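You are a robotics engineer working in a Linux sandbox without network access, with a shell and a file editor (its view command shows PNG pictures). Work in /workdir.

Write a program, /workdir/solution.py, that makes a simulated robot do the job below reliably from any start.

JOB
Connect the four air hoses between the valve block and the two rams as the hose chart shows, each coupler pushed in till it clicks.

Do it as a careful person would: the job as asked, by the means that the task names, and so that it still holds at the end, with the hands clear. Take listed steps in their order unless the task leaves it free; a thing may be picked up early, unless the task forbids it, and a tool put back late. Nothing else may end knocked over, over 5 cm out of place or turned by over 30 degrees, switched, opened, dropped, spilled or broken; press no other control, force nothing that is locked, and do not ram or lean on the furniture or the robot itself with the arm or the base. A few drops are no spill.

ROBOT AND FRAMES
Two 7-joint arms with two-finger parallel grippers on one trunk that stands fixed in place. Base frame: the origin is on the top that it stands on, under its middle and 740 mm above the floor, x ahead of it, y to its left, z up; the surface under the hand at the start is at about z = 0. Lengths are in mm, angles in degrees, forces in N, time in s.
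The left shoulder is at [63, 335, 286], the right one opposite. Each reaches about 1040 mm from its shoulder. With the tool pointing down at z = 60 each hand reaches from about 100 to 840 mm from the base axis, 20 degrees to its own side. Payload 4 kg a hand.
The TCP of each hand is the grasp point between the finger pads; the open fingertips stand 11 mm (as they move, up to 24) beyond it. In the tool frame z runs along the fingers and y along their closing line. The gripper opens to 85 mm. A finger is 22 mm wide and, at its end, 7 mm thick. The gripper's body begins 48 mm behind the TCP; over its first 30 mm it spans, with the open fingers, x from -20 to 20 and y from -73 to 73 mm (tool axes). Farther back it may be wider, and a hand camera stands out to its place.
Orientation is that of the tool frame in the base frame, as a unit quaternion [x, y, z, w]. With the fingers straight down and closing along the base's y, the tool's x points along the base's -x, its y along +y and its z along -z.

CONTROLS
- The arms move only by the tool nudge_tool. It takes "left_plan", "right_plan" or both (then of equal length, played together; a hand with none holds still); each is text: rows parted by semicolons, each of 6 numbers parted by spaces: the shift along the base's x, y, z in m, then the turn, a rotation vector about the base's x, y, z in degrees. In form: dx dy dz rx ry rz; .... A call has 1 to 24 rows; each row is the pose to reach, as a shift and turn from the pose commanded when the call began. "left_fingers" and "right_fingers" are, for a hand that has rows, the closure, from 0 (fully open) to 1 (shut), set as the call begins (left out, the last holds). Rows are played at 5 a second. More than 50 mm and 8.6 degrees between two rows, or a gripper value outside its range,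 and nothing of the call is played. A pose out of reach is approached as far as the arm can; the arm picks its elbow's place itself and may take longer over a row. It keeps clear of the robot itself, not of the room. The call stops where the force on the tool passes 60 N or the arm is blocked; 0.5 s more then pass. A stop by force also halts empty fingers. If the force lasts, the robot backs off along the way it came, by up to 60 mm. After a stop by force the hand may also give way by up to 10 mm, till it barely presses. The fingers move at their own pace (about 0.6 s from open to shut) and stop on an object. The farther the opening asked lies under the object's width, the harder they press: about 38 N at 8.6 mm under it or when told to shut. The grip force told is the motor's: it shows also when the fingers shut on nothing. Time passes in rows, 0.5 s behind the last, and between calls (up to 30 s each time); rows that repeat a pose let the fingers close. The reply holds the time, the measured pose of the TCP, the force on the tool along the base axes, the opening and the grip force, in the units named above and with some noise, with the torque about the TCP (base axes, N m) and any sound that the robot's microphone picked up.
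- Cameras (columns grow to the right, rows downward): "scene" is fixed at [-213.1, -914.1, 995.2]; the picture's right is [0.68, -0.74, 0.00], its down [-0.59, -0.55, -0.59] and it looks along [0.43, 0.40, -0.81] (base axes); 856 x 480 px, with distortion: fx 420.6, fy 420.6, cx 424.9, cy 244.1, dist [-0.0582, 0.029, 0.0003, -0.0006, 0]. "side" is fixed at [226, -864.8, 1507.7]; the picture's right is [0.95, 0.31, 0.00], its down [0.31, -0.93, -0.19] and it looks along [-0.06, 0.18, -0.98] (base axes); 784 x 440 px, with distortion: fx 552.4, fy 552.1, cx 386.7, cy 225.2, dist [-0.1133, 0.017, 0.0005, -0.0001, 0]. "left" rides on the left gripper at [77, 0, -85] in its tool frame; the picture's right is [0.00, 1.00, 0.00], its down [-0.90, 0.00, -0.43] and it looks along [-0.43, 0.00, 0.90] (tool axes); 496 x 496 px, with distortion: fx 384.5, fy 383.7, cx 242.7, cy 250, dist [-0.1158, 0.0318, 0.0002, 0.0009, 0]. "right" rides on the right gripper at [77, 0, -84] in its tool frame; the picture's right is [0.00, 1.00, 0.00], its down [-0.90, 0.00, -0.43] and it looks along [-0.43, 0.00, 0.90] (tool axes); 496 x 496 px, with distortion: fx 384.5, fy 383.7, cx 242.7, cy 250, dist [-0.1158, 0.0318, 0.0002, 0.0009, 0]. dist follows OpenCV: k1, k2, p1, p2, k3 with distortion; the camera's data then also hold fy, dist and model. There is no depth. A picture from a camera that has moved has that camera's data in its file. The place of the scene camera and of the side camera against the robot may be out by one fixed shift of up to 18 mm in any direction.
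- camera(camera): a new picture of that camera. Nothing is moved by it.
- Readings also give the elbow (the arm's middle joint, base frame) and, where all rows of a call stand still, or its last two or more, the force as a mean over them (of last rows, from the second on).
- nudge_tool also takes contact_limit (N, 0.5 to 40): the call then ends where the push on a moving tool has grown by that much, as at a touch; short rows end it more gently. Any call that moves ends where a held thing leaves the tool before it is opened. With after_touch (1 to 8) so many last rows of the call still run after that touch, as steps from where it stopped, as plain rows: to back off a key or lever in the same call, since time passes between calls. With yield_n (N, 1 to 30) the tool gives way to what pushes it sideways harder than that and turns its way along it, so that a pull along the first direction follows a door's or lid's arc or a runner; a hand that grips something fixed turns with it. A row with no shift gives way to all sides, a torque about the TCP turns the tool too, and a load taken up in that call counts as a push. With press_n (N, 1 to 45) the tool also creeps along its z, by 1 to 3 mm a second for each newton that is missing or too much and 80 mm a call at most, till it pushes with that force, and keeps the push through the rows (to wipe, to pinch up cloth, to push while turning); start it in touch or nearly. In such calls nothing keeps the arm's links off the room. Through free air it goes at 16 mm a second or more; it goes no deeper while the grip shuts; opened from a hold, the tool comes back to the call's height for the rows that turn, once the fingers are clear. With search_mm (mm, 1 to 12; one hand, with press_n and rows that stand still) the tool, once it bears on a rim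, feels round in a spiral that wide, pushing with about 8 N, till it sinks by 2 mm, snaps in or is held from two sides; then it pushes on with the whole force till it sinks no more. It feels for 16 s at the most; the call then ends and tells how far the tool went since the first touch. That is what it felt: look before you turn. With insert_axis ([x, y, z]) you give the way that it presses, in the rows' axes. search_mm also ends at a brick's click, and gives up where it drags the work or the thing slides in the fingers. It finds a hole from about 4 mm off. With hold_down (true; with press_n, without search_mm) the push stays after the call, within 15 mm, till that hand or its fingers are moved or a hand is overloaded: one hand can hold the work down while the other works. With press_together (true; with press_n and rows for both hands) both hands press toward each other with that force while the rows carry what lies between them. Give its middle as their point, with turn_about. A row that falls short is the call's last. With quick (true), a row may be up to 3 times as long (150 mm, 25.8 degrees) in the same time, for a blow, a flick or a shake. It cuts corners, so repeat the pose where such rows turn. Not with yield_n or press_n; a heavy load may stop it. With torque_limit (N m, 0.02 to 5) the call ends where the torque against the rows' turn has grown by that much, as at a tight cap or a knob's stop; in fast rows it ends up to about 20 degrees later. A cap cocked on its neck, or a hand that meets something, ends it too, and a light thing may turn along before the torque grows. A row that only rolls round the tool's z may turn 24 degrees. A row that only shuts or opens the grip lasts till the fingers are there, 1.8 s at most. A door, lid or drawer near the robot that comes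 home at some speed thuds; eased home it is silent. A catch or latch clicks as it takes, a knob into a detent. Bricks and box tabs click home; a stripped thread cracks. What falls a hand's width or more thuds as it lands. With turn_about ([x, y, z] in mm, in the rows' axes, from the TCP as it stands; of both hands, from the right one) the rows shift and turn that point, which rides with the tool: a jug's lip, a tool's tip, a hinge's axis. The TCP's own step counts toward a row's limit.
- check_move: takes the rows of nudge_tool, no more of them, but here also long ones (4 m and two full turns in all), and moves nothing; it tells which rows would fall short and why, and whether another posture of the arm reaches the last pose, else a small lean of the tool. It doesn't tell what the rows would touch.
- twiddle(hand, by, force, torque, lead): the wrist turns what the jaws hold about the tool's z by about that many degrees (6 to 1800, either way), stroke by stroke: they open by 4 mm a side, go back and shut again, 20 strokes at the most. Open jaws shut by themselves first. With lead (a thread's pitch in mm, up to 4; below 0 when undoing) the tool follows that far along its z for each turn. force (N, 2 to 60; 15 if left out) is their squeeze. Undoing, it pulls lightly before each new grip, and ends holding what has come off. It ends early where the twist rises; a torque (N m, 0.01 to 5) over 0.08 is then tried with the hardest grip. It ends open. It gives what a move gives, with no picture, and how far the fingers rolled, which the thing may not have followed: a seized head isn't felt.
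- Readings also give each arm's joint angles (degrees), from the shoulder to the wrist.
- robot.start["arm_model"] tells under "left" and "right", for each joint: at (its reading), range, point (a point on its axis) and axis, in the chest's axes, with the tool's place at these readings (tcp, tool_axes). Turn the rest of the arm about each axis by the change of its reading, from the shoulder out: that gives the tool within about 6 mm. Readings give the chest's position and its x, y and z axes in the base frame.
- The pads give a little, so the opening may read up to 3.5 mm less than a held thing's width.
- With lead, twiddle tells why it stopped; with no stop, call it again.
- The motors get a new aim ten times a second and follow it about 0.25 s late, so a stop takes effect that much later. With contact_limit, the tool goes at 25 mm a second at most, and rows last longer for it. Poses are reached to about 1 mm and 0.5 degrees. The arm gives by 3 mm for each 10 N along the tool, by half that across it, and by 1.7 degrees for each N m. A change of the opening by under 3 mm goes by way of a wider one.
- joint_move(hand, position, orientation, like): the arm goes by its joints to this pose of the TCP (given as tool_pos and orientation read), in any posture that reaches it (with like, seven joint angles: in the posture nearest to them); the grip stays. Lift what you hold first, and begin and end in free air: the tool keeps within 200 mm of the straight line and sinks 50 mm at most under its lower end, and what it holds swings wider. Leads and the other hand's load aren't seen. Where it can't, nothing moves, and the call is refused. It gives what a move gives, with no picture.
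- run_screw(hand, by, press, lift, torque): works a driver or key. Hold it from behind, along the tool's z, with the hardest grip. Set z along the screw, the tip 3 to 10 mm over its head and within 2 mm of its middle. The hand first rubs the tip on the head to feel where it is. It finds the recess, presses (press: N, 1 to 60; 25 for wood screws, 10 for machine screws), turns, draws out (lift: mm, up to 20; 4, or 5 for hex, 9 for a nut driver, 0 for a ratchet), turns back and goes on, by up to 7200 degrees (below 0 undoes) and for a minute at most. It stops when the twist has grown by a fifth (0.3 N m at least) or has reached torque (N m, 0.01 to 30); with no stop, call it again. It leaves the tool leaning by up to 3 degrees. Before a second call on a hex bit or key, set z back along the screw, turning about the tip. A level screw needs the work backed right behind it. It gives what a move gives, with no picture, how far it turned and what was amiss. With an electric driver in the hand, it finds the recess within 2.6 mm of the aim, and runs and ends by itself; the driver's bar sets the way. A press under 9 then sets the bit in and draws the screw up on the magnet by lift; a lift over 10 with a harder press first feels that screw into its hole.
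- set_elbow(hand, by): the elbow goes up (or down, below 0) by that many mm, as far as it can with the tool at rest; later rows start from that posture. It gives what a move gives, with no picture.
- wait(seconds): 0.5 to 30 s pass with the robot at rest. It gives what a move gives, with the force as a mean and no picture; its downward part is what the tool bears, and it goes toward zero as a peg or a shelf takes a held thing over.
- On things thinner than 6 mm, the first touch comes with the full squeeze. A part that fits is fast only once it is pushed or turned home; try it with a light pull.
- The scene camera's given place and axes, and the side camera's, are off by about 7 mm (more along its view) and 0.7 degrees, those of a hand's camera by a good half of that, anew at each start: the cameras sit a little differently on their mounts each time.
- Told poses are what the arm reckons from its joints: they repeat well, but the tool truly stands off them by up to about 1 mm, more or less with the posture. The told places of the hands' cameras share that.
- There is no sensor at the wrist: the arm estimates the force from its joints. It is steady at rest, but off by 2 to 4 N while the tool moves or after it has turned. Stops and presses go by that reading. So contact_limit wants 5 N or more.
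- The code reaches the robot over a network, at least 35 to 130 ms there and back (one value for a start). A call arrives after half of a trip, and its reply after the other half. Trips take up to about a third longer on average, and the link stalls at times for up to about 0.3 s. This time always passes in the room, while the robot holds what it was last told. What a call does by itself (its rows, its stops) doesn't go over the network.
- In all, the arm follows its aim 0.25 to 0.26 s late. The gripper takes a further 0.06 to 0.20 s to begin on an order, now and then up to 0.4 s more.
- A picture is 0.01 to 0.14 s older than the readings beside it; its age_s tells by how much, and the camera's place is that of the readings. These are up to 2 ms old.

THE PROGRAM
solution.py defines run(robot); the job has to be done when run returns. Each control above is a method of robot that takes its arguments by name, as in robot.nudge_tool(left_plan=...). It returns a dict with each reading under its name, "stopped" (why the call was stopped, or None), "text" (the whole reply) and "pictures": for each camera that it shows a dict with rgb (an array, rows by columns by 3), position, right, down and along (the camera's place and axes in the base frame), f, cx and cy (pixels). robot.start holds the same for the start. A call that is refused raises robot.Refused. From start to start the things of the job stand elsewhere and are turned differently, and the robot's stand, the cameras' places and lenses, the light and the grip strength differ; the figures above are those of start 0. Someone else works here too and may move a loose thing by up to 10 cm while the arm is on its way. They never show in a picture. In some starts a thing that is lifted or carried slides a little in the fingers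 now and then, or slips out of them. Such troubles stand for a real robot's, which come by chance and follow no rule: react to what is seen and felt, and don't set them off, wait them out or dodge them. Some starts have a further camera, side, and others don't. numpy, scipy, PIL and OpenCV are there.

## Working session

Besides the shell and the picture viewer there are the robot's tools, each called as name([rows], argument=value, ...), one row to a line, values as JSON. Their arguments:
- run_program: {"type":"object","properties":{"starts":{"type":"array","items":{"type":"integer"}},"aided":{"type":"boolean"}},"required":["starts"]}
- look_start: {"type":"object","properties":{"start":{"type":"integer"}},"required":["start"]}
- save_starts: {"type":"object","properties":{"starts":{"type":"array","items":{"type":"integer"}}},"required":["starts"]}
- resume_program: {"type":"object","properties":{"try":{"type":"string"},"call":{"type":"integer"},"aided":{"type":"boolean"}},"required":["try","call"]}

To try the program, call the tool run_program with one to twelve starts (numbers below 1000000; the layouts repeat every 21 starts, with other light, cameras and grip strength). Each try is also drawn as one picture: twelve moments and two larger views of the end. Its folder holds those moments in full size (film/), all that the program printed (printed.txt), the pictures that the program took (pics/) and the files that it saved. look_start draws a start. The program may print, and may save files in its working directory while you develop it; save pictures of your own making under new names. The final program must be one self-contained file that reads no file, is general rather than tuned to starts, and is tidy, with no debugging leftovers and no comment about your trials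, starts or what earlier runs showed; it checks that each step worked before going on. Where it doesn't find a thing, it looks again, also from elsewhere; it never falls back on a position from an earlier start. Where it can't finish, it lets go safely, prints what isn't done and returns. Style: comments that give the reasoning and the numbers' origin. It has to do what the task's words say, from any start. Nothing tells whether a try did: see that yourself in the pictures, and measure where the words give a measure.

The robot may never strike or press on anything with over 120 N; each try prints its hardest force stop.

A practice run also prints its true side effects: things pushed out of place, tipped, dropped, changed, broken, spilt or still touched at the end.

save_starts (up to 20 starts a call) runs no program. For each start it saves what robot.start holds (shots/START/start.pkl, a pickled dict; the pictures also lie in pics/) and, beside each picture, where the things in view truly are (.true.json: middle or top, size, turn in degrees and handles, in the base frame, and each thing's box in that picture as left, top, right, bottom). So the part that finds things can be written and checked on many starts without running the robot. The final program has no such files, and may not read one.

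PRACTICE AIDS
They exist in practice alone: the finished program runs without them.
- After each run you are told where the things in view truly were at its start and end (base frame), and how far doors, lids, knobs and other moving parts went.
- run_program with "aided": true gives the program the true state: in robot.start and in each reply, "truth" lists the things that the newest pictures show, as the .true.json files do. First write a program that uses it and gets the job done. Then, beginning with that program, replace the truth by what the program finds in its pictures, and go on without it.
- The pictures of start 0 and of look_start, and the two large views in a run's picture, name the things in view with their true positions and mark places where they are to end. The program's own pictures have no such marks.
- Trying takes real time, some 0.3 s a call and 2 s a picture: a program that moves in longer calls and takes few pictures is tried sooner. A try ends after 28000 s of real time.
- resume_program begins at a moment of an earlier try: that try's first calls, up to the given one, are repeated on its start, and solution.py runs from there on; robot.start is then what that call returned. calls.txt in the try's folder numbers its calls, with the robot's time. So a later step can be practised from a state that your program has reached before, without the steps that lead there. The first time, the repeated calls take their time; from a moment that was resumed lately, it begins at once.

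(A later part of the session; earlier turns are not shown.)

```bash
cd /workdir; cat src/20_find.py src/30_ports.py
```

```text
# ------------------------------------------------------------------ chart and module, roughly

# Rough colours of the painted parts.  They are only compared by correlation, so the
# brightness and contrast of a picture do not matter.
PAINT = {"white": (200, 200, 192), "blue": (35, 80, 135), "black": (38, 38, 42),
         "grey": (135, 138, 145), "steel": (120, 118, 115)}


def chart_pattern():
    """Points, outward normals and colours of the sheet with its three panels."""
    left, up = (a.ravel() for a in np.meshgrid(np.linspace(-203, 203, 30), [105, 145, 162, 185, 208, 232, 250, 285]))
    colours = np.tile(np.array(PAINT["white"], float), (len(left), 1))
    panel = (up > 155) & (up < 240)
    for low, high, paint in ((87, 196, "grey"), (-75, 75, "blue"), (-196, -87, "black")):
        colours[panel & (left > low) & (left < high)] = PAINT[paint]
    normal = [-np.cos(CHART_LEAN), 0.0, np.sin(CHART_LEAN)]
    return on_chart(left, up), np.tile(normal, (len(left), 1)), colours


def module_pattern():
    """Points, outward normals and colours of the module and of the table before it."""
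    front, top = (-1, 0, 0), (0, 0, 1)
    block, caps = np.linspace(-84, 84, 10), np.array([137, 158, 222, 243])
    patches = [([0], block, [18, 30, 50, 70], front, "blue"), ([4, 22], block, [77], top, "blue"),
               ([36], [-72, -52, -32, -12, 18, 38, 58, 74], [99], top, "black"),
               ([26], [-72, -52, -32, -12, 18, 38, 58, 74], [88], front, "black"),
               ([0], -caps, [18, 40, 70], front, "black"), ([6, 28, 48], -caps, [79], top, "black"),
               ([0], caps, [18, 70], front, "grey"), ([6, 48], caps, [79], top, "grey"),
               ([-20, -45], np.linspace(-260, 260, 18), [0], top, "steel"),
               ([8, 28, 50], [-300, -275, 275, 300], [11], top, "steel")]
    rows = [(point, normal, PAINT[paint]) for xs, ys, zs, normal, paint in patches
            for point in itertools.product(xs, ys, zs)]
    return tuple(np.array(column, float) for column in zip(*rows))


def tones(rgb):
    """Lightness and blueness, the two things that tell the painted parts apart."""
    logs = np.log(np.asarray(rgb, np.float32) + 20)
    return np.stack([logs.mean(-1), 1.5 * (logs[..., 2] - logs[..., 0])], -1)


def match(view, image, pattern, poses):
    """Correlation between a pattern, set down at each pose (x, y, yaw), and the picture."""
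    points, normals, colours = pattern
    axes = turned("z", poses[:, 2:])
    placed = np.einsum("kij,nj->kni", axes, points)
    placed[..., :2] += poses[:, None, :2]
    sight = view.place - placed
    facing = np.einsum("kij,nj,kni->kn", axes, normals, sight) / np.linalg.norm(sight, axis=-1)
    seen = sample(image, view.project(placed))
    wanted = np.clip(facing, 0, 1)
    weight = (wanted * seen[..., 2])[..., None]
    total = weight.sum(1, keepdims=True) + 1e-6
    a, b = (v - (v * weight).sum(1, keepdims=True) / total for v in (seen[..., :2], tones(colours)[None]))
    together, spread_a, spread_b = ((weight * v).sum((1, 2)) for v in (a * b, a * a, b * b))
    # A pattern that is mostly hidden, or much paler than the paint, is no evidence.
    shown = ramp(total[:, 0, 0] / (wanted.sum(1) + 1e-6), 0.3, 0.8) * ramp(wanted.mean(1), 0.05, 0.2)
    return shown * together / np.sqrt(np.maximum(spread_a, 0.4 * spread_b) * spread_b + 1e-6)


def locate(view, pattern, blue_spot, hidden=None):
    """The frame in which the pattern best fits the picture, and the correlation there.

    The search starts from every place where the pattern's blue spot would fall on blue.
    """
    usable = np.ones(view.rgb.shape[:2], np.float32) if hidden is None else 1 - hidden.astype(np.float32)
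    blue = ndimage.binary_opening(colour_maps(view.rgb)["blue"] * usable > 0.3, np.ones((2, 2)))
    if not blue.any():
        return None, 0.0
    pixels = np.argwhere(blue)[:, ::-1]
    pixels = pixels[view.rays(pixels)[:, 2] * (blue_spot[2] - view.place[2]) > 0]
    spots = np.unique(np.round(view.at_height(pixels, blue_spot[2])[:, :2] / 25), axis=0) * 25
    spots = spots[np.linalg.norm(spots, axis=1) < 1300]  # nothing farther is within reach
    if not len(spots):
        return None, 0.0
    poses = np.array([[*(spot - (turned("z", yaw) @ blue_spot)[:2]), yaw]
                      for yaw in range(0, 360, 12) for spot in spots])
    pixel_size = np.median(np.linalg.norm(spots - view.place[:2], axis=1)) + abs(view.place[2])
    pixel_size /= 1.4 * view.lens[0, 0]
    offsets = np.array(list(itertools.product((-1, 0, 1), repeat=3)))
    for blur, step, keep in ((9, 10, 40), (6, 6, 12), (4, 3, 4), (3, 1.5, 2), (3, 0.7, 1)):
        image = np.dstack([cv2.GaussianBlur(tones(view.rgb), (0, 0), blur / pixel_size), usable])
        scores = np.concatenate([match(view, image, pattern, part)
                                 for part in np.array_split(poses, len(poses) // 1000 + 1)])
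        poses = poses[np.argsort(-scores)[:keep]]
        for _ in range(3):
            tries = poses[:, None] + offsets * [step, step, step * 0.4]
            scores = match(view, image, pattern, tries.reshape(-1, 3)).reshape(len(poses), -1)
            poses = tries[np.arange(len(poses)), scores.argmax(1)]
    return Frame(*poses[0]), float(scores.max())


def silhouette(view, corners):
    """Mask of the pixels that the hull of these corners covers."""
    mask = np.zeros(view.rgb.shape[:2], np.uint8)
    if ((corners - view.place) @ view.axes[2] > 0).any():
        cv2.fillConvexPoly(mask, cv2.convexHull(np.round(view.project(corners)).astype(np.int32)), 1)
    return mask.astype(bool)


def chart_silhouette(view, chart):
    left, up = np.meshgrid(np.linspace(-215, 215, 9), np.linspace(-5, 300, 7))
    return silhouette(view, chart.world(on_chart(left, up).reshape(-1, 3)))


def find_chart(view, hidden=None):
    return locate(view, chart_pattern(), on_chart(0, 200), hidden)


def find_module(view, hidden=None):
    return locate(view, module_pattern(), np.array([5.0, 0.0, 60.0]), hidden)


# ------------------------------------------------------------------ ports and chart, exactly

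def port_places(module):
    return module.world(np.c_[np.zeros(8), PORT_Y, np.full(8, PORT_Z)])


def see_port(view, module, port, reach):
    """The pixel of a free port's hole, sought within `reach` mm of where it should be, or None.

    Seen square on, a port is a black hole of 7 mm in a brass hexagon of 19 mm.
    """
    centre = port_places(module)[port]
    sight = unit(view.place - centre)
    if -sight @ module.axes[:, 0] < 0.3 or not view.inside(view.project(centre), 14):
        return None
    step = 0.4
    ticks = np.arange(-round((reach + 15) / step), round((reach + 15) / step) + 1) * step
    left, up = np.meshgrid(ticks, ticks)
    points = centre + left[..., None] * module.axes[:, 1] + up[..., None] * UP
    logs = np.log(view.sample(view.rgb, points) + 15)
    red, warm = logs[..., 0], logs[..., 0] - logs[..., 2]
    radius = np.hypot(*np.meshgrid(*[np.arange(-35, 36) * step] * 2))

    def ring(image, inner, outer):
        kernel = (ramp(radius, inner - 0.3, inner + 0.3) * ramp(-radius, -outer - 0.3, -outer + 0.3)).astype(np.float32)
        return cv2.filter2D(image, -1, kernel / kernel.sum())

    hole = ring(red, 4.6, 8.0) - ring(red, -1, 2.8)
    brass = ring(warm, 5.0, 8.5) - ring(warm, 11.5, 13.5)
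    score = np.where(np.hypot(left, up) <= reach, np.minimum(hole, 1.6 * brass), -1)
    row, column = np.unravel_index(score.argmax(), score.shape)
    if score[row, column] < 0.4:
        return None
    # The hole's own edge gives the centre, whatever the brass happens to mirror.
    window = np.hypot(left - left[row, column], up - up[row, column])
    dark, light = np.percentile(red[window < 3], 25), np.percentile(red[(window > 4.6) & (window < 8)], 20)
    weight = ramp(-red, -(0.35 * dark + 0.65 * light), -(0.65 * dark + 0.35 * light) + 1e-3) * (window < 5.2)
    if light < dark + 0.25 or not 18 < weight.sum() * step ** 2 < 62:
        return None
    return view.project((points * weight[..., None]).sum((0, 1)) / weight.sum())


def fit_module(views, sightings, module):
    """The module's frame and the hand camera's mounting error that explain the ports' pixels.

    sightings are (index of the view, port, pixel).  Also gives each sighting's miss in pixels.
    """
    def misses(x):
        places = port_places(Frame(*x[:3]))
        pixels = [view.corrected(x[3:]).project(places) for view in views]
        return np.array([pixels[index][port] - pixel for index, port, pixel in sightings])

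    # The camera's given place is good to about 4 mm and 0.4 degrees, a sighting to 0.7 pixels.
    fit = least_squares(lambda x: np.r_[misses(x).ravel() / 0.7, x[3:6] / 4, x[6:] / 0.4],
                        np.r_[module.origin[:2], module.yaw, np.zeros(6)], loss="soft_l1", f_scale=1.5)
    return Frame(*fit.x[:3]), fit.x[3:], np.linalg.norm(misses(fit.x), axis=1)


def read_chart(view, chart):
    """For each colour its two ports, left one first, from the lines under the chart's ports; or None."""
    maps = np.dstack([colour_maps(view.rgb)[name] for name in COLOURS])
    # Each line runs straight down for 30 mm below the panels before it turns.
    shifts = np.array(list(itertools.product(np.arange(-8, 8.1, 2), np.arange(-8, 8.1, 4), (0.97, 1, 1.03))))
    left = CHART_PORTS[:, None] * shifts[:, None, None, 2] + shifts[:, None, None, 0]
    up = np.linspace(134, 148, 6) + shifts[:, None, None, 1]
    stems = view.sample(maps, chart.world(on_chart(left, up))).mean(2)
    ranked = np.sort(stems, -1)
    clarity = (ranked[..., -1] - ranked[..., -2]).min(1)
    names = stems[clarity.argmax()].argmax(1)
    pairs = {name: tuple(int(port) for port in np.flatnonzero(names == index)) for index, name in enumerate(COLOURS)}
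    # Every hose has to join one port of the valve block to one of a ram.
    sound = all(len(pair) == 2 and sum(2 <= port <= 5 for port in pair) == 1 for pair in pairs.values())
    return pairs if sound and clarity.max() > 0.4 else None
```

```bash
cd /workdir; cat src/40_kin.py src/50_arm.py
```

```text
# ------------------------------------------------------------------ the arm's postures

# A hand pose is (x, y, z, yaw, pitch, roll).  x, y, z is the grip point, where the axis of a held
# coupler runs between the pads: the nearly shut fingertips stand 23.5 mm beyond the TCP, and a
# coupler of 8 mm radius lies on the table, so it is held by their last 7 mm.  yaw is the way the
# coupler points and the hand camera looks; pitch > 0 points the fingers that way too; roll turns
# the hand about the coupler.
GRIP_DEPTH = 17.0
FINGERS_DOWN = np.diag([-1.0, 1.0, -1.0])

# Balls (x, y, z, radius; tool axes) that cover the nearly shut gripper, its camera and the wrist,
# as seen from the other hand.
HAND_BALLS = np.array(
    [[0, side * y, z, r] for side in (1, -1)
     for y, z, r in ((16, 10, 11), (20, -12, 14), (28, -32, 16), (40, -55, 20), (49, -76, 21))]
    + [[0, 0, -68, 20], [-41, 0, -106, 24], [78, 0, -103, 27], [60, 25, -153, 24], [60, -25, -153, 24]]
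    + [[0, 0, z, r] for z, r in ((-118, 40), (-155, 40), (-195, 40), (-235, 42), (-275, 46))], float)
LINK_RADIUS = 50.0
# The trunk's post and its leaning pole (two ends and a radius each), from the pictures.
POST = [((0, 0, 0), (0, 0, 120), 48), ((20, 0, 120), (-110, 0, 120), 32), ((-20, 0, 130), (-420, 0, 900), 25)]


def tool_axes(poses):
    poses = np.asarray(poses, float)
    return turned("ZXY", poses[..., [3, 5, 4]] * [1, 1, -1]) @ FINGERS_DOWN


def tool_place(poses):
    return np.asarray(poses, float)[..., :3] - GRIP_DEPTH * tool_axes(poses)[..., 2]


def pose_of(place, axes):
    yaw, roll, pitch = Rotation.from_matrix(axes @ FINGERS_DOWN).as_euler("ZXY", degrees=True)
    return np.r_[place + GRIP_DEPTH * axes[:, 2], yaw, -pitch, roll]


def backed_off(pose, distance):
    """The pose drawn back along the fingers."""
    return np.r_[pose[:3] - distance * tool_axes(pose)[:, 2], pose[3:]]


def densify(waypoints):
    """Poses at most 25 mm and 7 degrees apart along a path, and which of them are its waypoints."""
    poses, marks = [np.asarray(waypoints[0], float)], [0]
    for goal in np.asarray(waypoints[1:], float):
        step = goal - poses[-1]
        count = int(np.ceil(max(np.linalg.norm(step[:3]) / 25, np.abs(step[3:]).max() / 7, 1)))
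        poses.extend(np.linspace(poses[-1], goal, count + 1)[1:])
        marks.append(len(poses) - 1)
    return np.array(poses), marks


def spin(axis, angles):
    """Rotation matrices about y (axis 1) or z (axis 2) for an array of angles."""
    cos, sin = np.cos(np.radians(angles)), np.sin(np.radians(angles))
    i, j = (axis + 1) % 3, (axis + 2) % 3
    matrices = np.zeros(np.shape(angles) + (3, 3))
    matrices[..., axis, axis] = 1
    matrices[..., i, i] = matrices[..., j, j] = cos
    matrices[..., i, j], matrices[..., j, i] = -sin, sin
    return matrices


def zyz_angles(matrices):
    """Both triples of joint angles with which a roll-pitch-roll joint makes these rotations."""
    first = np.degrees(np.stack([np.arctan2(matrices[..., 1, 2], matrices[..., 0, 2]),
                                 np.arccos(np.clip(matrices[..., 2, 2], -1, 1)),
                                 np.arctan2(matrices[..., 2, 1], -matrices[..., 2, 0])], -1))
    return first, wrap(first * [1, -1, 1] + [180, 0, 180])


def unit(vectors):
    return vectors / (np.linalg.norm(vectors, axis=-1, keepdims=True) + 1e-9)


def segment_distance(points, a, b):
    a, b = np.asarray(a, float), np.asarray(b, float)
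    along = ((points - a) * (b - a)).sum(-1) / ((b - a) ** 2).sum(-1)
    return np.linalg.norm(points - a - np.clip(along, 0, 1)[..., None] * (b - a), axis=-1)


def box_distance(points, boxes):
    outside = np.maximum(boxes[:, 0] - points[..., None, :], points[..., None, :] - boxes[:, 1])
    return np.linalg.norm(np.maximum(outside, 0), axis=-1).min(-1)


class Body:
    """An arm as shoulder, elbow and wrist, and what it has to keep clear of.

    The real joints are offset by up to 13 mm, which is left out: the postures found here only
    tell joint_move which of its own to take.
    """

    SWIVELS = np.radians(np.arange(-84, 85, 6))  # of the elbow, from straight up

    def __init__(self, start, hand):
        model = start["arm_model"][hand]
        points, axes, now = (np.array(model[key], float) for key in ("point", "axis", "at"))
        chest = np.array(start["chest position"], float)
        self.shoulder = np.r_[points[0, :2], points[1, 2]] @ np.array(start["chest axes"]) + chest
        self.upper, self.fore = np.linalg.norm(points[3] - points[1]), np.linalg.norm(points[5] - points[3])
        self.wrist = np.linalg.norm(np.array(model["tcp"]) - points[5])
        # The two arms count their rolling joints in opposite senses.
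        links = [UP, points[3] - points[1], points[5] - points[3], np.array(model["tcp"]) - points[5]]
        self.signs = np.ones(7)
        self.signs[::2] = [np.sign(axis @ link) for axis, link in zip(axes[::2], links)]
        self.limits = np.array(model["range"], float)
        self.limits += np.array([[7, -7]] * 3 + [[22, -3]] + [[7, -7]] * 3)  # room for the left-out offsets
        self.module = None
        self.rods = list(POST)

    def chain(self, joints):
        """Elbow, wrist, TCP and tool axes of postures."""
        a = np.moveaxis(np.asarray(joints, float) * self.signs, -1, 0)
        upper = spin(2, a[0]) @ spin(1, a[1]) @ spin(2, a[2])
        fore = upper @ spin(1, a[3])
        tool = fore @ spin(2, a[4]) @ spin(1, a[5]) @ spin(2, a[6] + 180)
        elbow = self.shoulder + self.upper * upper[..., 2]
        wrist = elbow + self.fore * fore[..., 2]
        return elbow, wrist, wrist + self.wrist * tool[..., 2], tool

    def as_rods(self, joints):
        """This arm as an obstacle for the other one."""
        elbow, wrist, place, _ = self.chain(joints)
        return [(self.shoulder * [1, 1, 0], self.shoulder, LINK_RADIUS), (self.shoulder, elbow, LINK_RADIUS + 15),
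                (elbow, wrist, LINK_RADIUS + 15), (wrist, place, 110)]

    def room_around(self, centres, radii, spare):
        """How far balls stay from all that is fixed; the module may be neared up to `spare`."""
        room = np.min([segment_distance(centres, a, b) - r for a, b, r in self.rods], 0) - 15
        if self.module is None:
            return (np.minimum(room, centres[..., 2] - 200) - radii).min(-1)
        local = self.module.local(centres)
        x, y, z = np.moveaxis(local, -1, 0)
        # The chart stands 70 mm or more behind the port face and up to 100 mm aside; a wall is behind it.
        over_sheet = (62 - x) * np.cos(CHART_LEAN) + (z - CHART_FOOT[1]) * np.sin(CHART_LEAN)
        chart = np.max([62 - x, over_sheet, np.abs(y) - 310, z - 365], 0) - 10 - spare
        # Beyond the hoses' area stand other things, none of them higher than the chart.
        unknown = np.maximum(np.minimum(680 - np.abs(y), x + 560), z - 365)
        module = box_distance(local, MODULE_BOXES) - spare
        return (np.min([room, chart, 320 - x, unknown, module], 0) - radii).min(-1)

    def hand_room(self, place, tool, spare):
        centres = place[..., None, :] + HAND_BALLS[:, :3] @ np.swapaxes(tool, -1, -2)
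        column = segment_distance(centres, self.shoulder * [1, 1, 0], self.shoulder) - LINK_RADIUS - 15
        return np.minimum(self.room_around(centres, HAND_BALLS[:, 3], spare), (column - HAND_BALLS[:, 3]).min(-1))

    def arm_room(self, elbow, wrist, place, tool):
        fractions = np.array([[0.0], [0.33], [0.66], [1.0]])
        links = np.concatenate([elbow[..., None, :] + fractions * (end - elbow)[..., None, :]
                                for end in (wrist, (self.shoulder + elbow) / 2)], -2)
        hand = place[..., None, :] + HAND_BALLS[:, :3] @ np.swapaxes(tool, -1, -2)
        own = segment_distance(hand, self.shoulder, elbow[..., None, :]) - HAND_BALLS[:, 3] - LINK_RADIUS - 12
        room = np.minimum(self.room_around(links, LINK_RADIUS, 20), links[..., 2].min(-1) - 190)
        return np.minimum(room, own.min(-1))

    def reachable(self, poses, spare=1.0):
        """A quick first test of poses: the wrist within the elbow's range, the hand clear."""
        tool, place = tool_axes(poses), tool_place(poses)
        span = np.linalg.norm(place - self.wrist * tool[..., 2] - self.shoulder, axis=-1)
        far, near = np.sqrt(self.upper ** 2 + self.fore ** 2
                            + 2 * self.upper * self.fore * np.cos(np.radians(self.limits[3])))
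        return (span > near) & (span < far) & (self.hand_room(place, tool, spare) > 0)

    def postures(self, poses):
        """For each pose all postures (elbow swivels x shoulder and wrist branches) and their strain."""
        tool, place = tool_axes(poses), tool_place(poses)
        wrist = place - self.wrist * tool[..., 2]
        span = np.linalg.norm(wrist - self.shoulder, axis=-1)[:, None, None]
        line = (wrist - self.shoulder)[:, None] / span
        high = unit(UP - line * line[..., 2:])
        out = np.cos(self.SWIVELS)[:, None] * high + np.sin(self.SWIVELS)[:, None] * np.cross(line, high)
        along = (span ** 2 + self.upper ** 2 - self.fore ** 2) / (2 * span)
        elbow = self.shoulder + along * line + np.sqrt(np.maximum(self.upper ** 2 - along ** 2, 1)) * out
        z, fore = unit(elbow - self.shoulder), unit(wrist[:, None] - elbow)
        y = unit(np.cross(z, fore))
        upper = np.stack([np.cross(y, z), y, z], -1)
        bend = np.degrees(np.arccos(np.clip((z * fore).sum(-1), -1, 1)))
        rest = np.swapaxes(upper @ spin(1, bend), -1, -2) @ tool[:, None] @ spin(2, 180.0)
        joints = np.concatenate([np.concatenate([shoulder, bend[..., None], hand], -1)
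                                 for shoulder in zyz_angles(upper) for hand in zyz_angles(rest)], 1) * self.signs
        room = self.arm_room(*np.broadcast_arrays(elbow, wrist[:, None], place[:, None]), tool[:, None])
        slack = np.minimum(joints - self.limits[:, 0], self.limits[:, 1] - joints)
        # Straight moves near a joint's end or with a straight wrist make the robot swing its elbow.
        strain = (np.tile(self.SWIVELS ** 2 + ramp(-room, -40, 0) ** 2, 4)
                  + (ramp(-slack[..., [0, 2, 4, 6]], -25, 0) ** 2).sum(-1)
                  + 3 * ramp(-np.abs(joints[..., 5]), -22, -8) ** 2)
        return joints, np.where((slack.min(-1) > 0) & (np.tile(room, 4) > 0), strain, np.inf)

    def plan(self, waypoints, joints_now, from_here=False, spare=1.0):
        """The least strained run of postures along a path (dynamic programming).

        Gives (cost, poses, postures, indices of the waypoints) or None.  With from_here the run
        has to begin at the present posture; else the way to its beginning only adds to the cost.
        """
        poses, marks = densify(waypoints)
        if not self.reachable(poses[1:] if from_here else poses, spare).all():
            return None
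        joints, strain = self.postures(poses)
        if from_here:
            joints[0], strain[0] = joints_now, np.r_[0.0, np.full(strain.shape[1] - 1, np.inf)]
        states = [np.flatnonzero(np.isfinite(row)) for row in strain]
        if min(map(len, states)) == 0:
            return None
        cost = strain[0, states[0]] + np.abs(joints[0, states[0]] - joints_now).sum(-1) / 40
        parents = []
        for k in range(1, len(poses)):
            step = np.abs(joints[k, states[k], None] - joints[k - 1, states[k - 1]])
            total = np.where(step.max(-1) < 28, cost + (step ** 2).sum(-1) / 900, np.inf)
            parents.append(total.argmin(1))
            cost = total.min(1) + strain[k, states[k]] * (1.0 if k in marks else 0.15)
            if not np.isfinite(cost).any():
                return None
        chosen = [int(cost.argmin())]
        for parent in reversed(parents):
            chosen.insert(0, parent[chosen[0]])
        return float(cost.min()), poses, np.array([joints[k, states[k][i]] for k, i in enumerate(chosen)]), marks

    def sweep_is_free(self, a, b):
        """Whether the empty hand can go straight through joint space from one posture to the other."""
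        run = np.linspace(a, b, int(np.abs(b - a).max() / 4) + 3)
        elbow, wrist, place, tool = self.chain(run)
        # Keep 25 mm from the module and above the hoses' bows, except as close as the ends are.
        room = np.min([self.hand_room(place, tool, 25.0), self.arm_room(elbow, wrist, place, tool),
                       place[:, 2] - 105], 0)
        fraction = np.linspace(0, 1, len(run))
        allowed = np.minimum(room[0], 0) * ramp(-fraction, -0.4, -0.1) + np.minimum(room[-1], 0) * ramp(fraction, 0.6, 0.9)
        return bool((room >= allowed - 1).all())

    def route(self, a, b):
        """Postures to pass on a free way from a to b, b included; None if none is found."""
        if self.sweep_is_free(a, b):
            return [b]
        random = np.random.default_rng(0)
        for count, spread in ((1, 12), (1, 30), (2, 25), (2, 45), (3, 45)):
            fractions = np.sort(random.uniform(0.1, 0.9, (150, count, 1)), 1)
            # Leaning the shoulder back and opening the elbow lifts the hand, which is what mostly helps.
            detours = random.normal([0, -0.6, 0, -0.6, 0, 0, 0], [1, 0.7, 0.7, 0.7, 0.4, 0.6, 0.3], (150, count, 7))
            vias = np.clip(a + fractions * (b - a) + spread * detours, *self.limits.T)
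            ways = sorted(([a, *via, b] for via in vias), key=lambda way: np.abs(np.diff(way, axis=0)).max(1).sum())
            for way in ways:
                if all(self.sweep_is_free(p, q) for p, q in zip(way, way[1:])):
                    return way[1:]
        return None

    def strays(self, a, b, poses=None):
        """How far (mm, degrees) the tool leaves these poses, or else its straight line, on a joint move."""
        _, _, place, tool = self.chain(np.linspace(a, b, 12 if poses is None else len(poses)))
        if poses is None:
            sink = min(place[0, 2], place[-1, 2]) - place[:, 2].min()
            return max(segment_distance(place, place[0], place[-1] + 1e-3).max(), 4 * sink), 0.0
        turn = Rotation.from_matrix(tool @ np.swapaxes(tool_axes(poses), -1, -2)).magnitude()
        return np.linalg.norm(place - tool_place(poses), axis=1)[1:].max(), np.degrees(turn[1:].max())


# ------------------------------------------------------------------ driving an arm

class Setback(Exception):
    """A step did not work; the job goes on from a fresh look."""


class Arm:
    """One arm of the robot: its moves, its readings and its camera."""

    def __init__(self, robot, hand):
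        self.robot, self.hand = robot, hand
        self.body = Body(robot.start, hand)
        self.camera_error = np.zeros(6)
        self.heard = ""
        self.take(robot.start)
        self.aim = self.pose

    def take(self, reply):
        def read(name):
            return np.array(reply[f"{self.hand}_{name}"], float)

        self.pose = pose_of(read("tool_pos"), Rotation.from_quat(read("orientation")).as_matrix())
        self.joints, self.force, self.width = read("joint angles"), read("contact_force"), float(read("width"))
        self.stopped = reply["stopped"]
        self.heard += " ".join(line for line in reply["text"].splitlines() if line.startswith("heard"))
        if self.stopped:
            self.aim = self.pose  # a stop makes the measured pose the commanded one

    def look(self, calibrated=True):
        view = View(self.robot.camera(camera=self.hand)["pictures"][self.hand])
        return view.corrected(self.camera_error) if calibrated else view

    def line(self, goal, speed=200.0, opening=None, rest=0, **options):
        """Move straight to a pose at a speed (mm/s) and stay there for `rest` rows."""
        if opening is not None:
            options[f"{self.hand}_fingers"] = float(1 - opening / 85)
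        while True:
            shift = tool_place(goal) - tool_place(self.aim)
            turn = Rotation.from_matrix(tool_axes(goal) @ tool_axes(self.aim).T).as_rotvec(degrees=True)
            count = int(np.ceil(max(np.linalg.norm(shift) / (speed / 5), np.linalg.norm(turn) / 7, 1)))
            fractions = np.minimum(np.arange(1, count + rest + 1) / count, 1)[:24]
            rows = fractions[:, None] * np.r_[shift / 1000, turn]
            self.aim = pose_of(tool_place(self.aim) + fractions[-1] * shift,
                               Rotation.from_rotvec(rows[-1, 3:], degrees=True).as_matrix() @ tool_axes(self.aim))
            plan = "; ".join(" ".join(f"{value:.5f}" for value in row) for row in rows)
            self.take(self.robot.nudge_tool(**{f"{self.hand}_plan": plan}, **options))
            if self.stopped or fractions[-1] == 1:
                return not self.stopped

    def set_fingers(self, opening):
        # Four rows and the pause after them outlast the gripper's delay and its stroke.
        self.line(self.aim, opening=opening, rest=3)

    def swing(self, joints, pose=None):
        """One joint move to a posture, ending exactly at `pose` if that is given."""
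        if pose is None:
            pose = pose_of(*self.body.chain(joints)[2:])
        try:
            reply = self.robot.joint_move(hand=self.hand, position=tool_place(pose).tolist(), like=joints.tolist(),
                                          orientation=Rotation.from_matrix(tool_axes(pose)).as_quat().tolist())
        except self.robot.Refused as refusal:
            raise Setback(f"a move was refused ({refusal})") from None
        self.aim = np.array(pose, float)
        self.take(reply)
        if self.stopped:
            raise Setback(f"a move was stopped ({self.stopped})")

    def travel(self, joints, pose=None):
        """Take the empty hand through free air to a posture."""
        way = self.body.route(self.joints, joints)
        if way is None:
            raise Setback("no free way was found")
        here = self.joints
        while way:
            # joint_move refuses a swing of 200 mm from the straight line or a dip of 50 mm.
            if self.body.strays(here, way[0])[0] > 150:
                way.insert(0, (here + way[0]) / 2)
            else:
                here = way.pop(0)
                self.swing(here, None if way else pose)

    def visit(self, choices):
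        """Go to the first of these poses that the arm can take; False if there is none."""
        for pose in choices:
            plan = self.body.plan([pose], self.joints, spare=25.0)
            if plan is not None:
                self.travel(plan[2][0], pose)
                return True
        return False

    def follow(self, poses, postures):
        """Go along planned postures in as few joint moves as keep near the path."""
        at = 0
        while at < len(poses) - 1:
            goal = at + 1
            while goal < len(poses) - 1:
                off, turn = self.body.strays(postures[at], postures[goal + 1], poses[at:goal + 2])
                # High up, there is nothing to touch.
                if off > 12 + 28 * ramp(poses[at:goal + 2, 2].min(), 120, 300) or turn > 12:
                    break
                goal += 1
            self.swing(postures[goal], poses[goal])
            at = goal
```

```bash
cd /workdir; cat solution.py; cat dev/lib0.py dev/truth.py dev/montage.py dev/grid.py dev/t3.py dev/t5.py; ls runs/*/pics | head -120; ls view
```

```text
import sys; sys.path.insert(0,'/workdir/dev')
from lib0 import *
np.set_printoptions(precision=0,suppress=True,linewidth=200)
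def run(robot):
    a=Arm(robot,'right')
    def mv(p,yaw,step=25,cam='scene'):
        t=time.time(); L=a.move(p,Rdown(yaw),step=step,astep=6,verbose=False); t=time.time()-t
        r=robot.camera(camera=cam)
        print(L['time'],f'{t:.0f}',a.p,yaw,L['right_width'],L['stopped'],extra(L),[(t['centre'],t['yaw'],t['tilt']) for t in r['truth'] if t['name']=='blue coupler'])
    for z in (150,200,250,300): mv([229,-100,z],92)
    mv([300,-350,300],92)
    mv([230,-620,300],92)
    mv([210,-590,200],92)
    mv([200,-530,120],92)
    mv([230,-490,90],50)
    mv([272,-482.5,70],0)
    mv([302,-482.5,57],0,step=5)
import numpy as np, time, pickle
from scipy.spatial.transform import Rotation as Rot
def Rdown(yaw,tilt=0.0,roll=0.0):
    """tool whose forward (-x) points along yaw; tilt>0: fingers point forward"""
    R0=np.array([[-1,0,0],[0,1,0],[0,0,-1.]])
    return Rot.from_euler('z',yaw,degrees=True).as_matrix()@Rot.from_euler('x',roll,degrees=True).as_matrix()@Rot.from_euler('y',-tilt,degrees=True).as_matrix()@R0
class Arm:
    def __init__(s,robot,hand):
        s.r=robot; s.h=hand; s.last=robot.start; s.sync()
    def meas(s):
        return np.array(s.last[s.h+'_tool_pos'],float),Rot.from_quat(s.last[s.h+'_orientation']).as_matrix()
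    def sync(s): s.p,s.R=s.meas()
    def rows(s,p,R,step=45,astep=8,hold=0):
        d=np.array(p,float)-s.p; rv=Rot.from_matrix(R@s.R.T).as_rotvec(degrees=True)
        n=int(max(1,np.ceil(np.linalg.norm(d)/step),np.ceil(np.linalg.norm(rv)/astep)))
        return [np.r_[d*k/n/1000,rv*k/n] for k in list(range(1,n+1))+[n]*hold]
    def move(s,p=None,R=None,fingers=None,step=45,astep=8,hold=0,verbose=True,**kw):
        p=s.p if p is None else np.array(p,float); R=s.R if R is None else R
        while True:
            rows=s.rows(p,R,step,astep,hold); part=rows[:24]
            a={s.h+'_plan':'; '.join(' '.join(f'{v:.5f}' for v in r) for r in part)}
            if fingers is not None: a[s.h+'_fingers']=fingers
            t=time.time()
            s.last=s.r.nudge_tool(**a,**kw)
            s.p=s.p+part[-1][:3]*1000; s.R=Rot.from_rotvec(part[-1][3:],degrees=True).as_matrix()@s.R
            if verbose:
                m,Rm=s.meas(); L=s.last
                print(f"t={L['time']} real={time.time()-t:.1f} rows={len(part)} pos={m} err={np.round(m-s.p,1)} aerr={np.round(Rot.from_matrix(Rm@s.R.T).as_rotvec(degrees=True),2)} F={L[s.h+'_contact_force']} M={L[s.h+'_moment']} w={L[s.h+'_width']} g={L[s.h+'_grasp_force']} q={L[s.h+'_joint angles']} stopped={L['stopped']} pics={list(L.get('pictures',{}))}")
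            if s.last['stopped']: s.sync(); return s.last
            if len(rows)<=24: return s.last
def extra(r): return [l for l in r['text'].split('\n') if not l.startswith(('left_','right_','chest','time','right joints','left joints'))]
import json,glob
def truth(s):
    out={}
    for f in sorted(glob.glob(f'/workdir/shots/{s}/pics/*.true.json')):
        for t in json.load(open(f))['things']:
            out[(t['name'],tuple(t.get('centre',t.get('top',[]))))]=t
    return list(out.values())
import pickle, numpy as np, cv2, sys
def load(s): return pickle.load(open(f'/workdir/shots/{s}/start.pkl','rb'))
if __name__=='__main__':
    cam=sys.argv[1]; ss=[int(a) for a in sys.argv[3:]]
    ims=[]
    for s in ss:
        d=load(s)
        if cam not in d['pictures']: continue
        im=d['pictures'][cam]['rgb'][:,:,::-1].copy()
        cv2.putText(im,str(s),(10,30),0,1,(0,0,255),2)
        ims.append(im)
    H=max(i.shape[0] for i in ims); W=max(i.shape[1] for i in ims)
    ims=[cv2.copyMakeBorder(i,0,H-i.shape[0],0,W-i.shape[1],0) for i in ims]
    n=2 if W>700 else 3
    while len(ims)%n: ims.append(ims[0]*0)
    cv2.imwrite(sys.argv[2],np.vstack([np.hstack(ims[i:i+n]) for i in range(0,len(ims),n)]))
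import cv2,sys,numpy as np
def grid(ims,out,n=3,scale=1,labels=None):
    ims=[cv2.imread(i) if isinstance(i,str) else i for i in ims]
    ims=[cv2.resize(i,None,fx=scale,fy=scale,interpolation=cv2.INTER_CUBIC if scale>1 else cv2.INTER_AREA) for i in ims]
    if labels:
        for i,l in zip(ims,labels): cv2.putText(i,str(l),(5,18),0,0.55,(0,0,255),2)
    H=max(i.shape[0] for i in ims); W=max(i.shape[1] for i in ims)
    ims=[cv2.copyMakeBorder(i,0,H-i.shape[0],0,W-i.shape[1],0) for i in ims]
    n=min(n,len(ims))
    while len(ims)%n: ims.append(ims[0]*0)
    cv2.imwrite(out,np.vstack([np.hstack(ims[i:i+n]) for i in range(0,len(ims),n)]))
if __name__=='__main__':
    fs=sys.argv[4:]
    grid(fs,sys.argv[1],int(sys.argv[2]),float(sys.argv[3]),[f.split('/')[-1][:-4] for f in fs])
import sys,time; sys.path.insert(0,'/workdir/dev')
from sol import *; from montage import load; from truth import truth
for s in map(int,sys.argv[1:]):
    d=load(s); t=[t for t in truth(s) if t['name']=='hose chart']; out=f"{s:2d} "+(f"T({t[0]['centre'][0]:.0f},{t[0]['centre'][1]:.0f},{t[0]['yaw']+90:.0f})" if t else 'T()')
    for cam in ('scene','side'):
        v=View(d['pictures'][cam]); t0=time.time()
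        c,sc=find_chart(v); m,sm=find_module(v,chart_silhouette(v,c) if sc>0.6 else None)
        f=lambda F:f"({F.origin[0]:.0f},{F.origin[1]:.0f},{wrap(F.yaw):.0f})" if F else 'None'
        out+=f" | {cam} chart{f(c)} {sc:.2f} mod{f(m)} {sm:.2f} {time.time()-t0:.1f}s"
    print(out)
import sys,time,pickle; sys.path.insert(0,'/workdir/dev')
from sol import *; from montage import load
np.set_printoptions(precision=2,suppress=True,linewidth=170)
d=load(0)
class R: start=d
for h in ('left','right'):
    a=Arm(R,h); b=a.body; print(b.shoulder,b.upper,b.fore,b.wrist,b.signs); e,w,p,t=b.chain(a.joints); print(p,tool_place(a.pose),e,pose_of(p,t),a.pose)
b.module=Frame(319.5,-550,0.5)
t0=time.time(); pl=b.plan([[233,-587,100,-87,0,0],[233,-587,8,-87,0,0],[233,-587,100,-87,0,0],[270,-700,80,0,0,0],[299,-700,40,0,0,0]],a.joints); print(time.time()-t0,pl[0]); print(pl[2][pl[3]])
print(np.abs(b.chain(pl[2])[2]-tool_place(pl[1])).max())
t0=time.time(); print(np.array(b.route(a.joints,np.array([-20.0, 21.7, 46.6, 128.4, 154.6, -38.8, -2.6]))),time.time()-t0)
S=pickle.load(open('/workdir/runs/003_start0/shots.pkl','rb')); V=[View(s[0]) for s in S]
print([(f[0].origin,f[0].yaw,f[1]) for f in [find_module(V[0])]])
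m=Frame(317,-548,0); sg=[(i,k,px) for i,v in enumerate(V) for k in range(8) for px in [see_port(v,m,k,12)] if px is not None]
m,err,miss=fit_module(V,sg,m); print(m.origin,m.yaw,err); print([(i,k,round(e,1)) for (i,k,_),e in zip(sg,miss)])
for s in range(26):
    for cam in ('scene','side'):
        v=View(load(s)['pictures'][cam]); c,sc=find_chart(v); r=read_chart(v,c)
        print(s,cam,round(sc,2),'None' if r is None else 'ok' if r=={'blue':(1,2),'green':(0,4),'orange':(3,6),'yellow':(5,7)} else r,end='; ')
runs/003_start0/pics:
000_left.json
000_left.png
000_right.json
000_right.png
000_scene.json
000_scene.png
000_side.json
000_side.png
003_right.json
003_right.png
005_right.json
005_right.png
008_right.json
008_right.png
010_right.json
010_right.png
012_right.json
012_right.png
014_right.json
014_right.png
017_right.json
017_right.png
019_right.json
019_right.png
021_right.json
021_right.png

runs/004_start0/pics:
000_left.json
000_left.png
000_right.json
000_right.png
000_scene.json
000_scene.png
000_side.json
000_side.png

runs/005_start0/pics:
000_left.json
000_left.png
000_right.json
000_right.png
000_scene.json
000_scene.png
000_side.json
000_side.png
005_right.json
005_right.png
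007_right.json
007_right.png
009_right.json
009_right.png
012_right.json
012_right.png
015_right.json
015_right.png
016_scene.json
016_scene.png
018_right.json
018_right.png
024_right.json
024_right.png
027_right.json
027_right.png
031_right.json
031_right.png
037_right.json
037_right.png
038_right.json
038_right.png

runs/006_start0/pics:
021_right.json
021_right.png
024_right.json
024_right.png
028_right.json
028_right.png
034_right.json
034_right.png
040_right.json
040_right.png
042_right.json
042_right.png
044_right.json
044_right.png

runs/007_start0/pics:
057_right.json
057_right.png

runs/008_start0/pics:
000_left.json
000_left.png
000_right.json
000_right.png
000_scene.json
000_scene.png
000_side.json
000_side.png

runs/009_start0/pics:
000_left.json
000_left.png
000_right.json
000_right.png
000_scene.json
000_scene.png
000_side.json
000_side.png
007_left.json
007_left.png
010_left.json
010_left.png
012_left.json
012_left.png
015_left.json
015_left.png

a.png
m1.png
m2.png
```

View /workdir/start0/pics/000_scene.png

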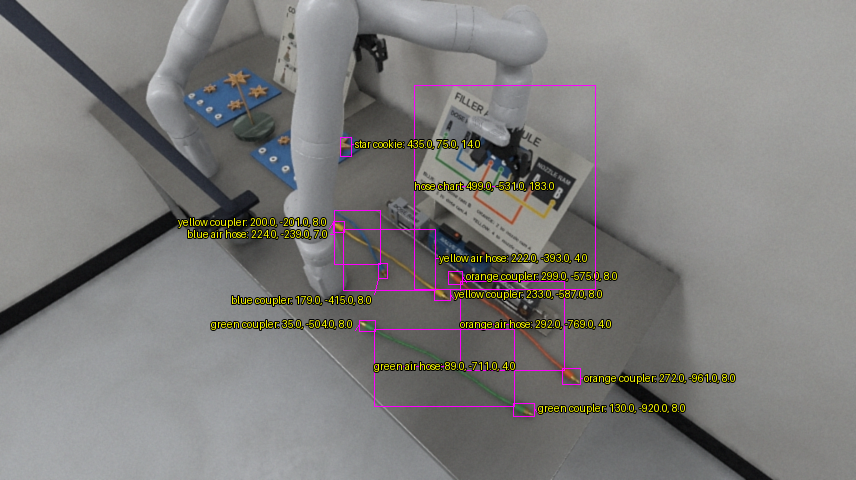

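View /workdir/start0/pics/000_right.png

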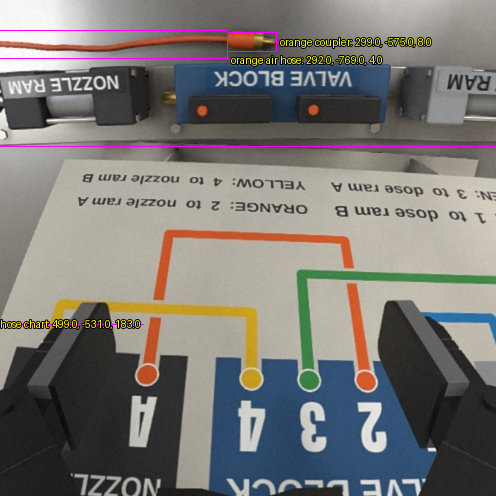

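```bash
cd /workdir; python3 dev/grid.py view/a.png 4 0.8 runs/005_start0/pics/0{05,07,09,12,15,18,24,27,31,37,38}_right.png runs/006_start0/pics/044_right.png; python3 dev/grid.py view/b.png 4 0.8 runs/003_start0/pics/0{03,05,08,10,12,14,17,19,21}_right.png; python3 dev/grid.py view/c.png 4 0.8 runs/006_start0/pics/*_right.png runs/007_start0/pics/*_right.png
```

```text
(no output)
```

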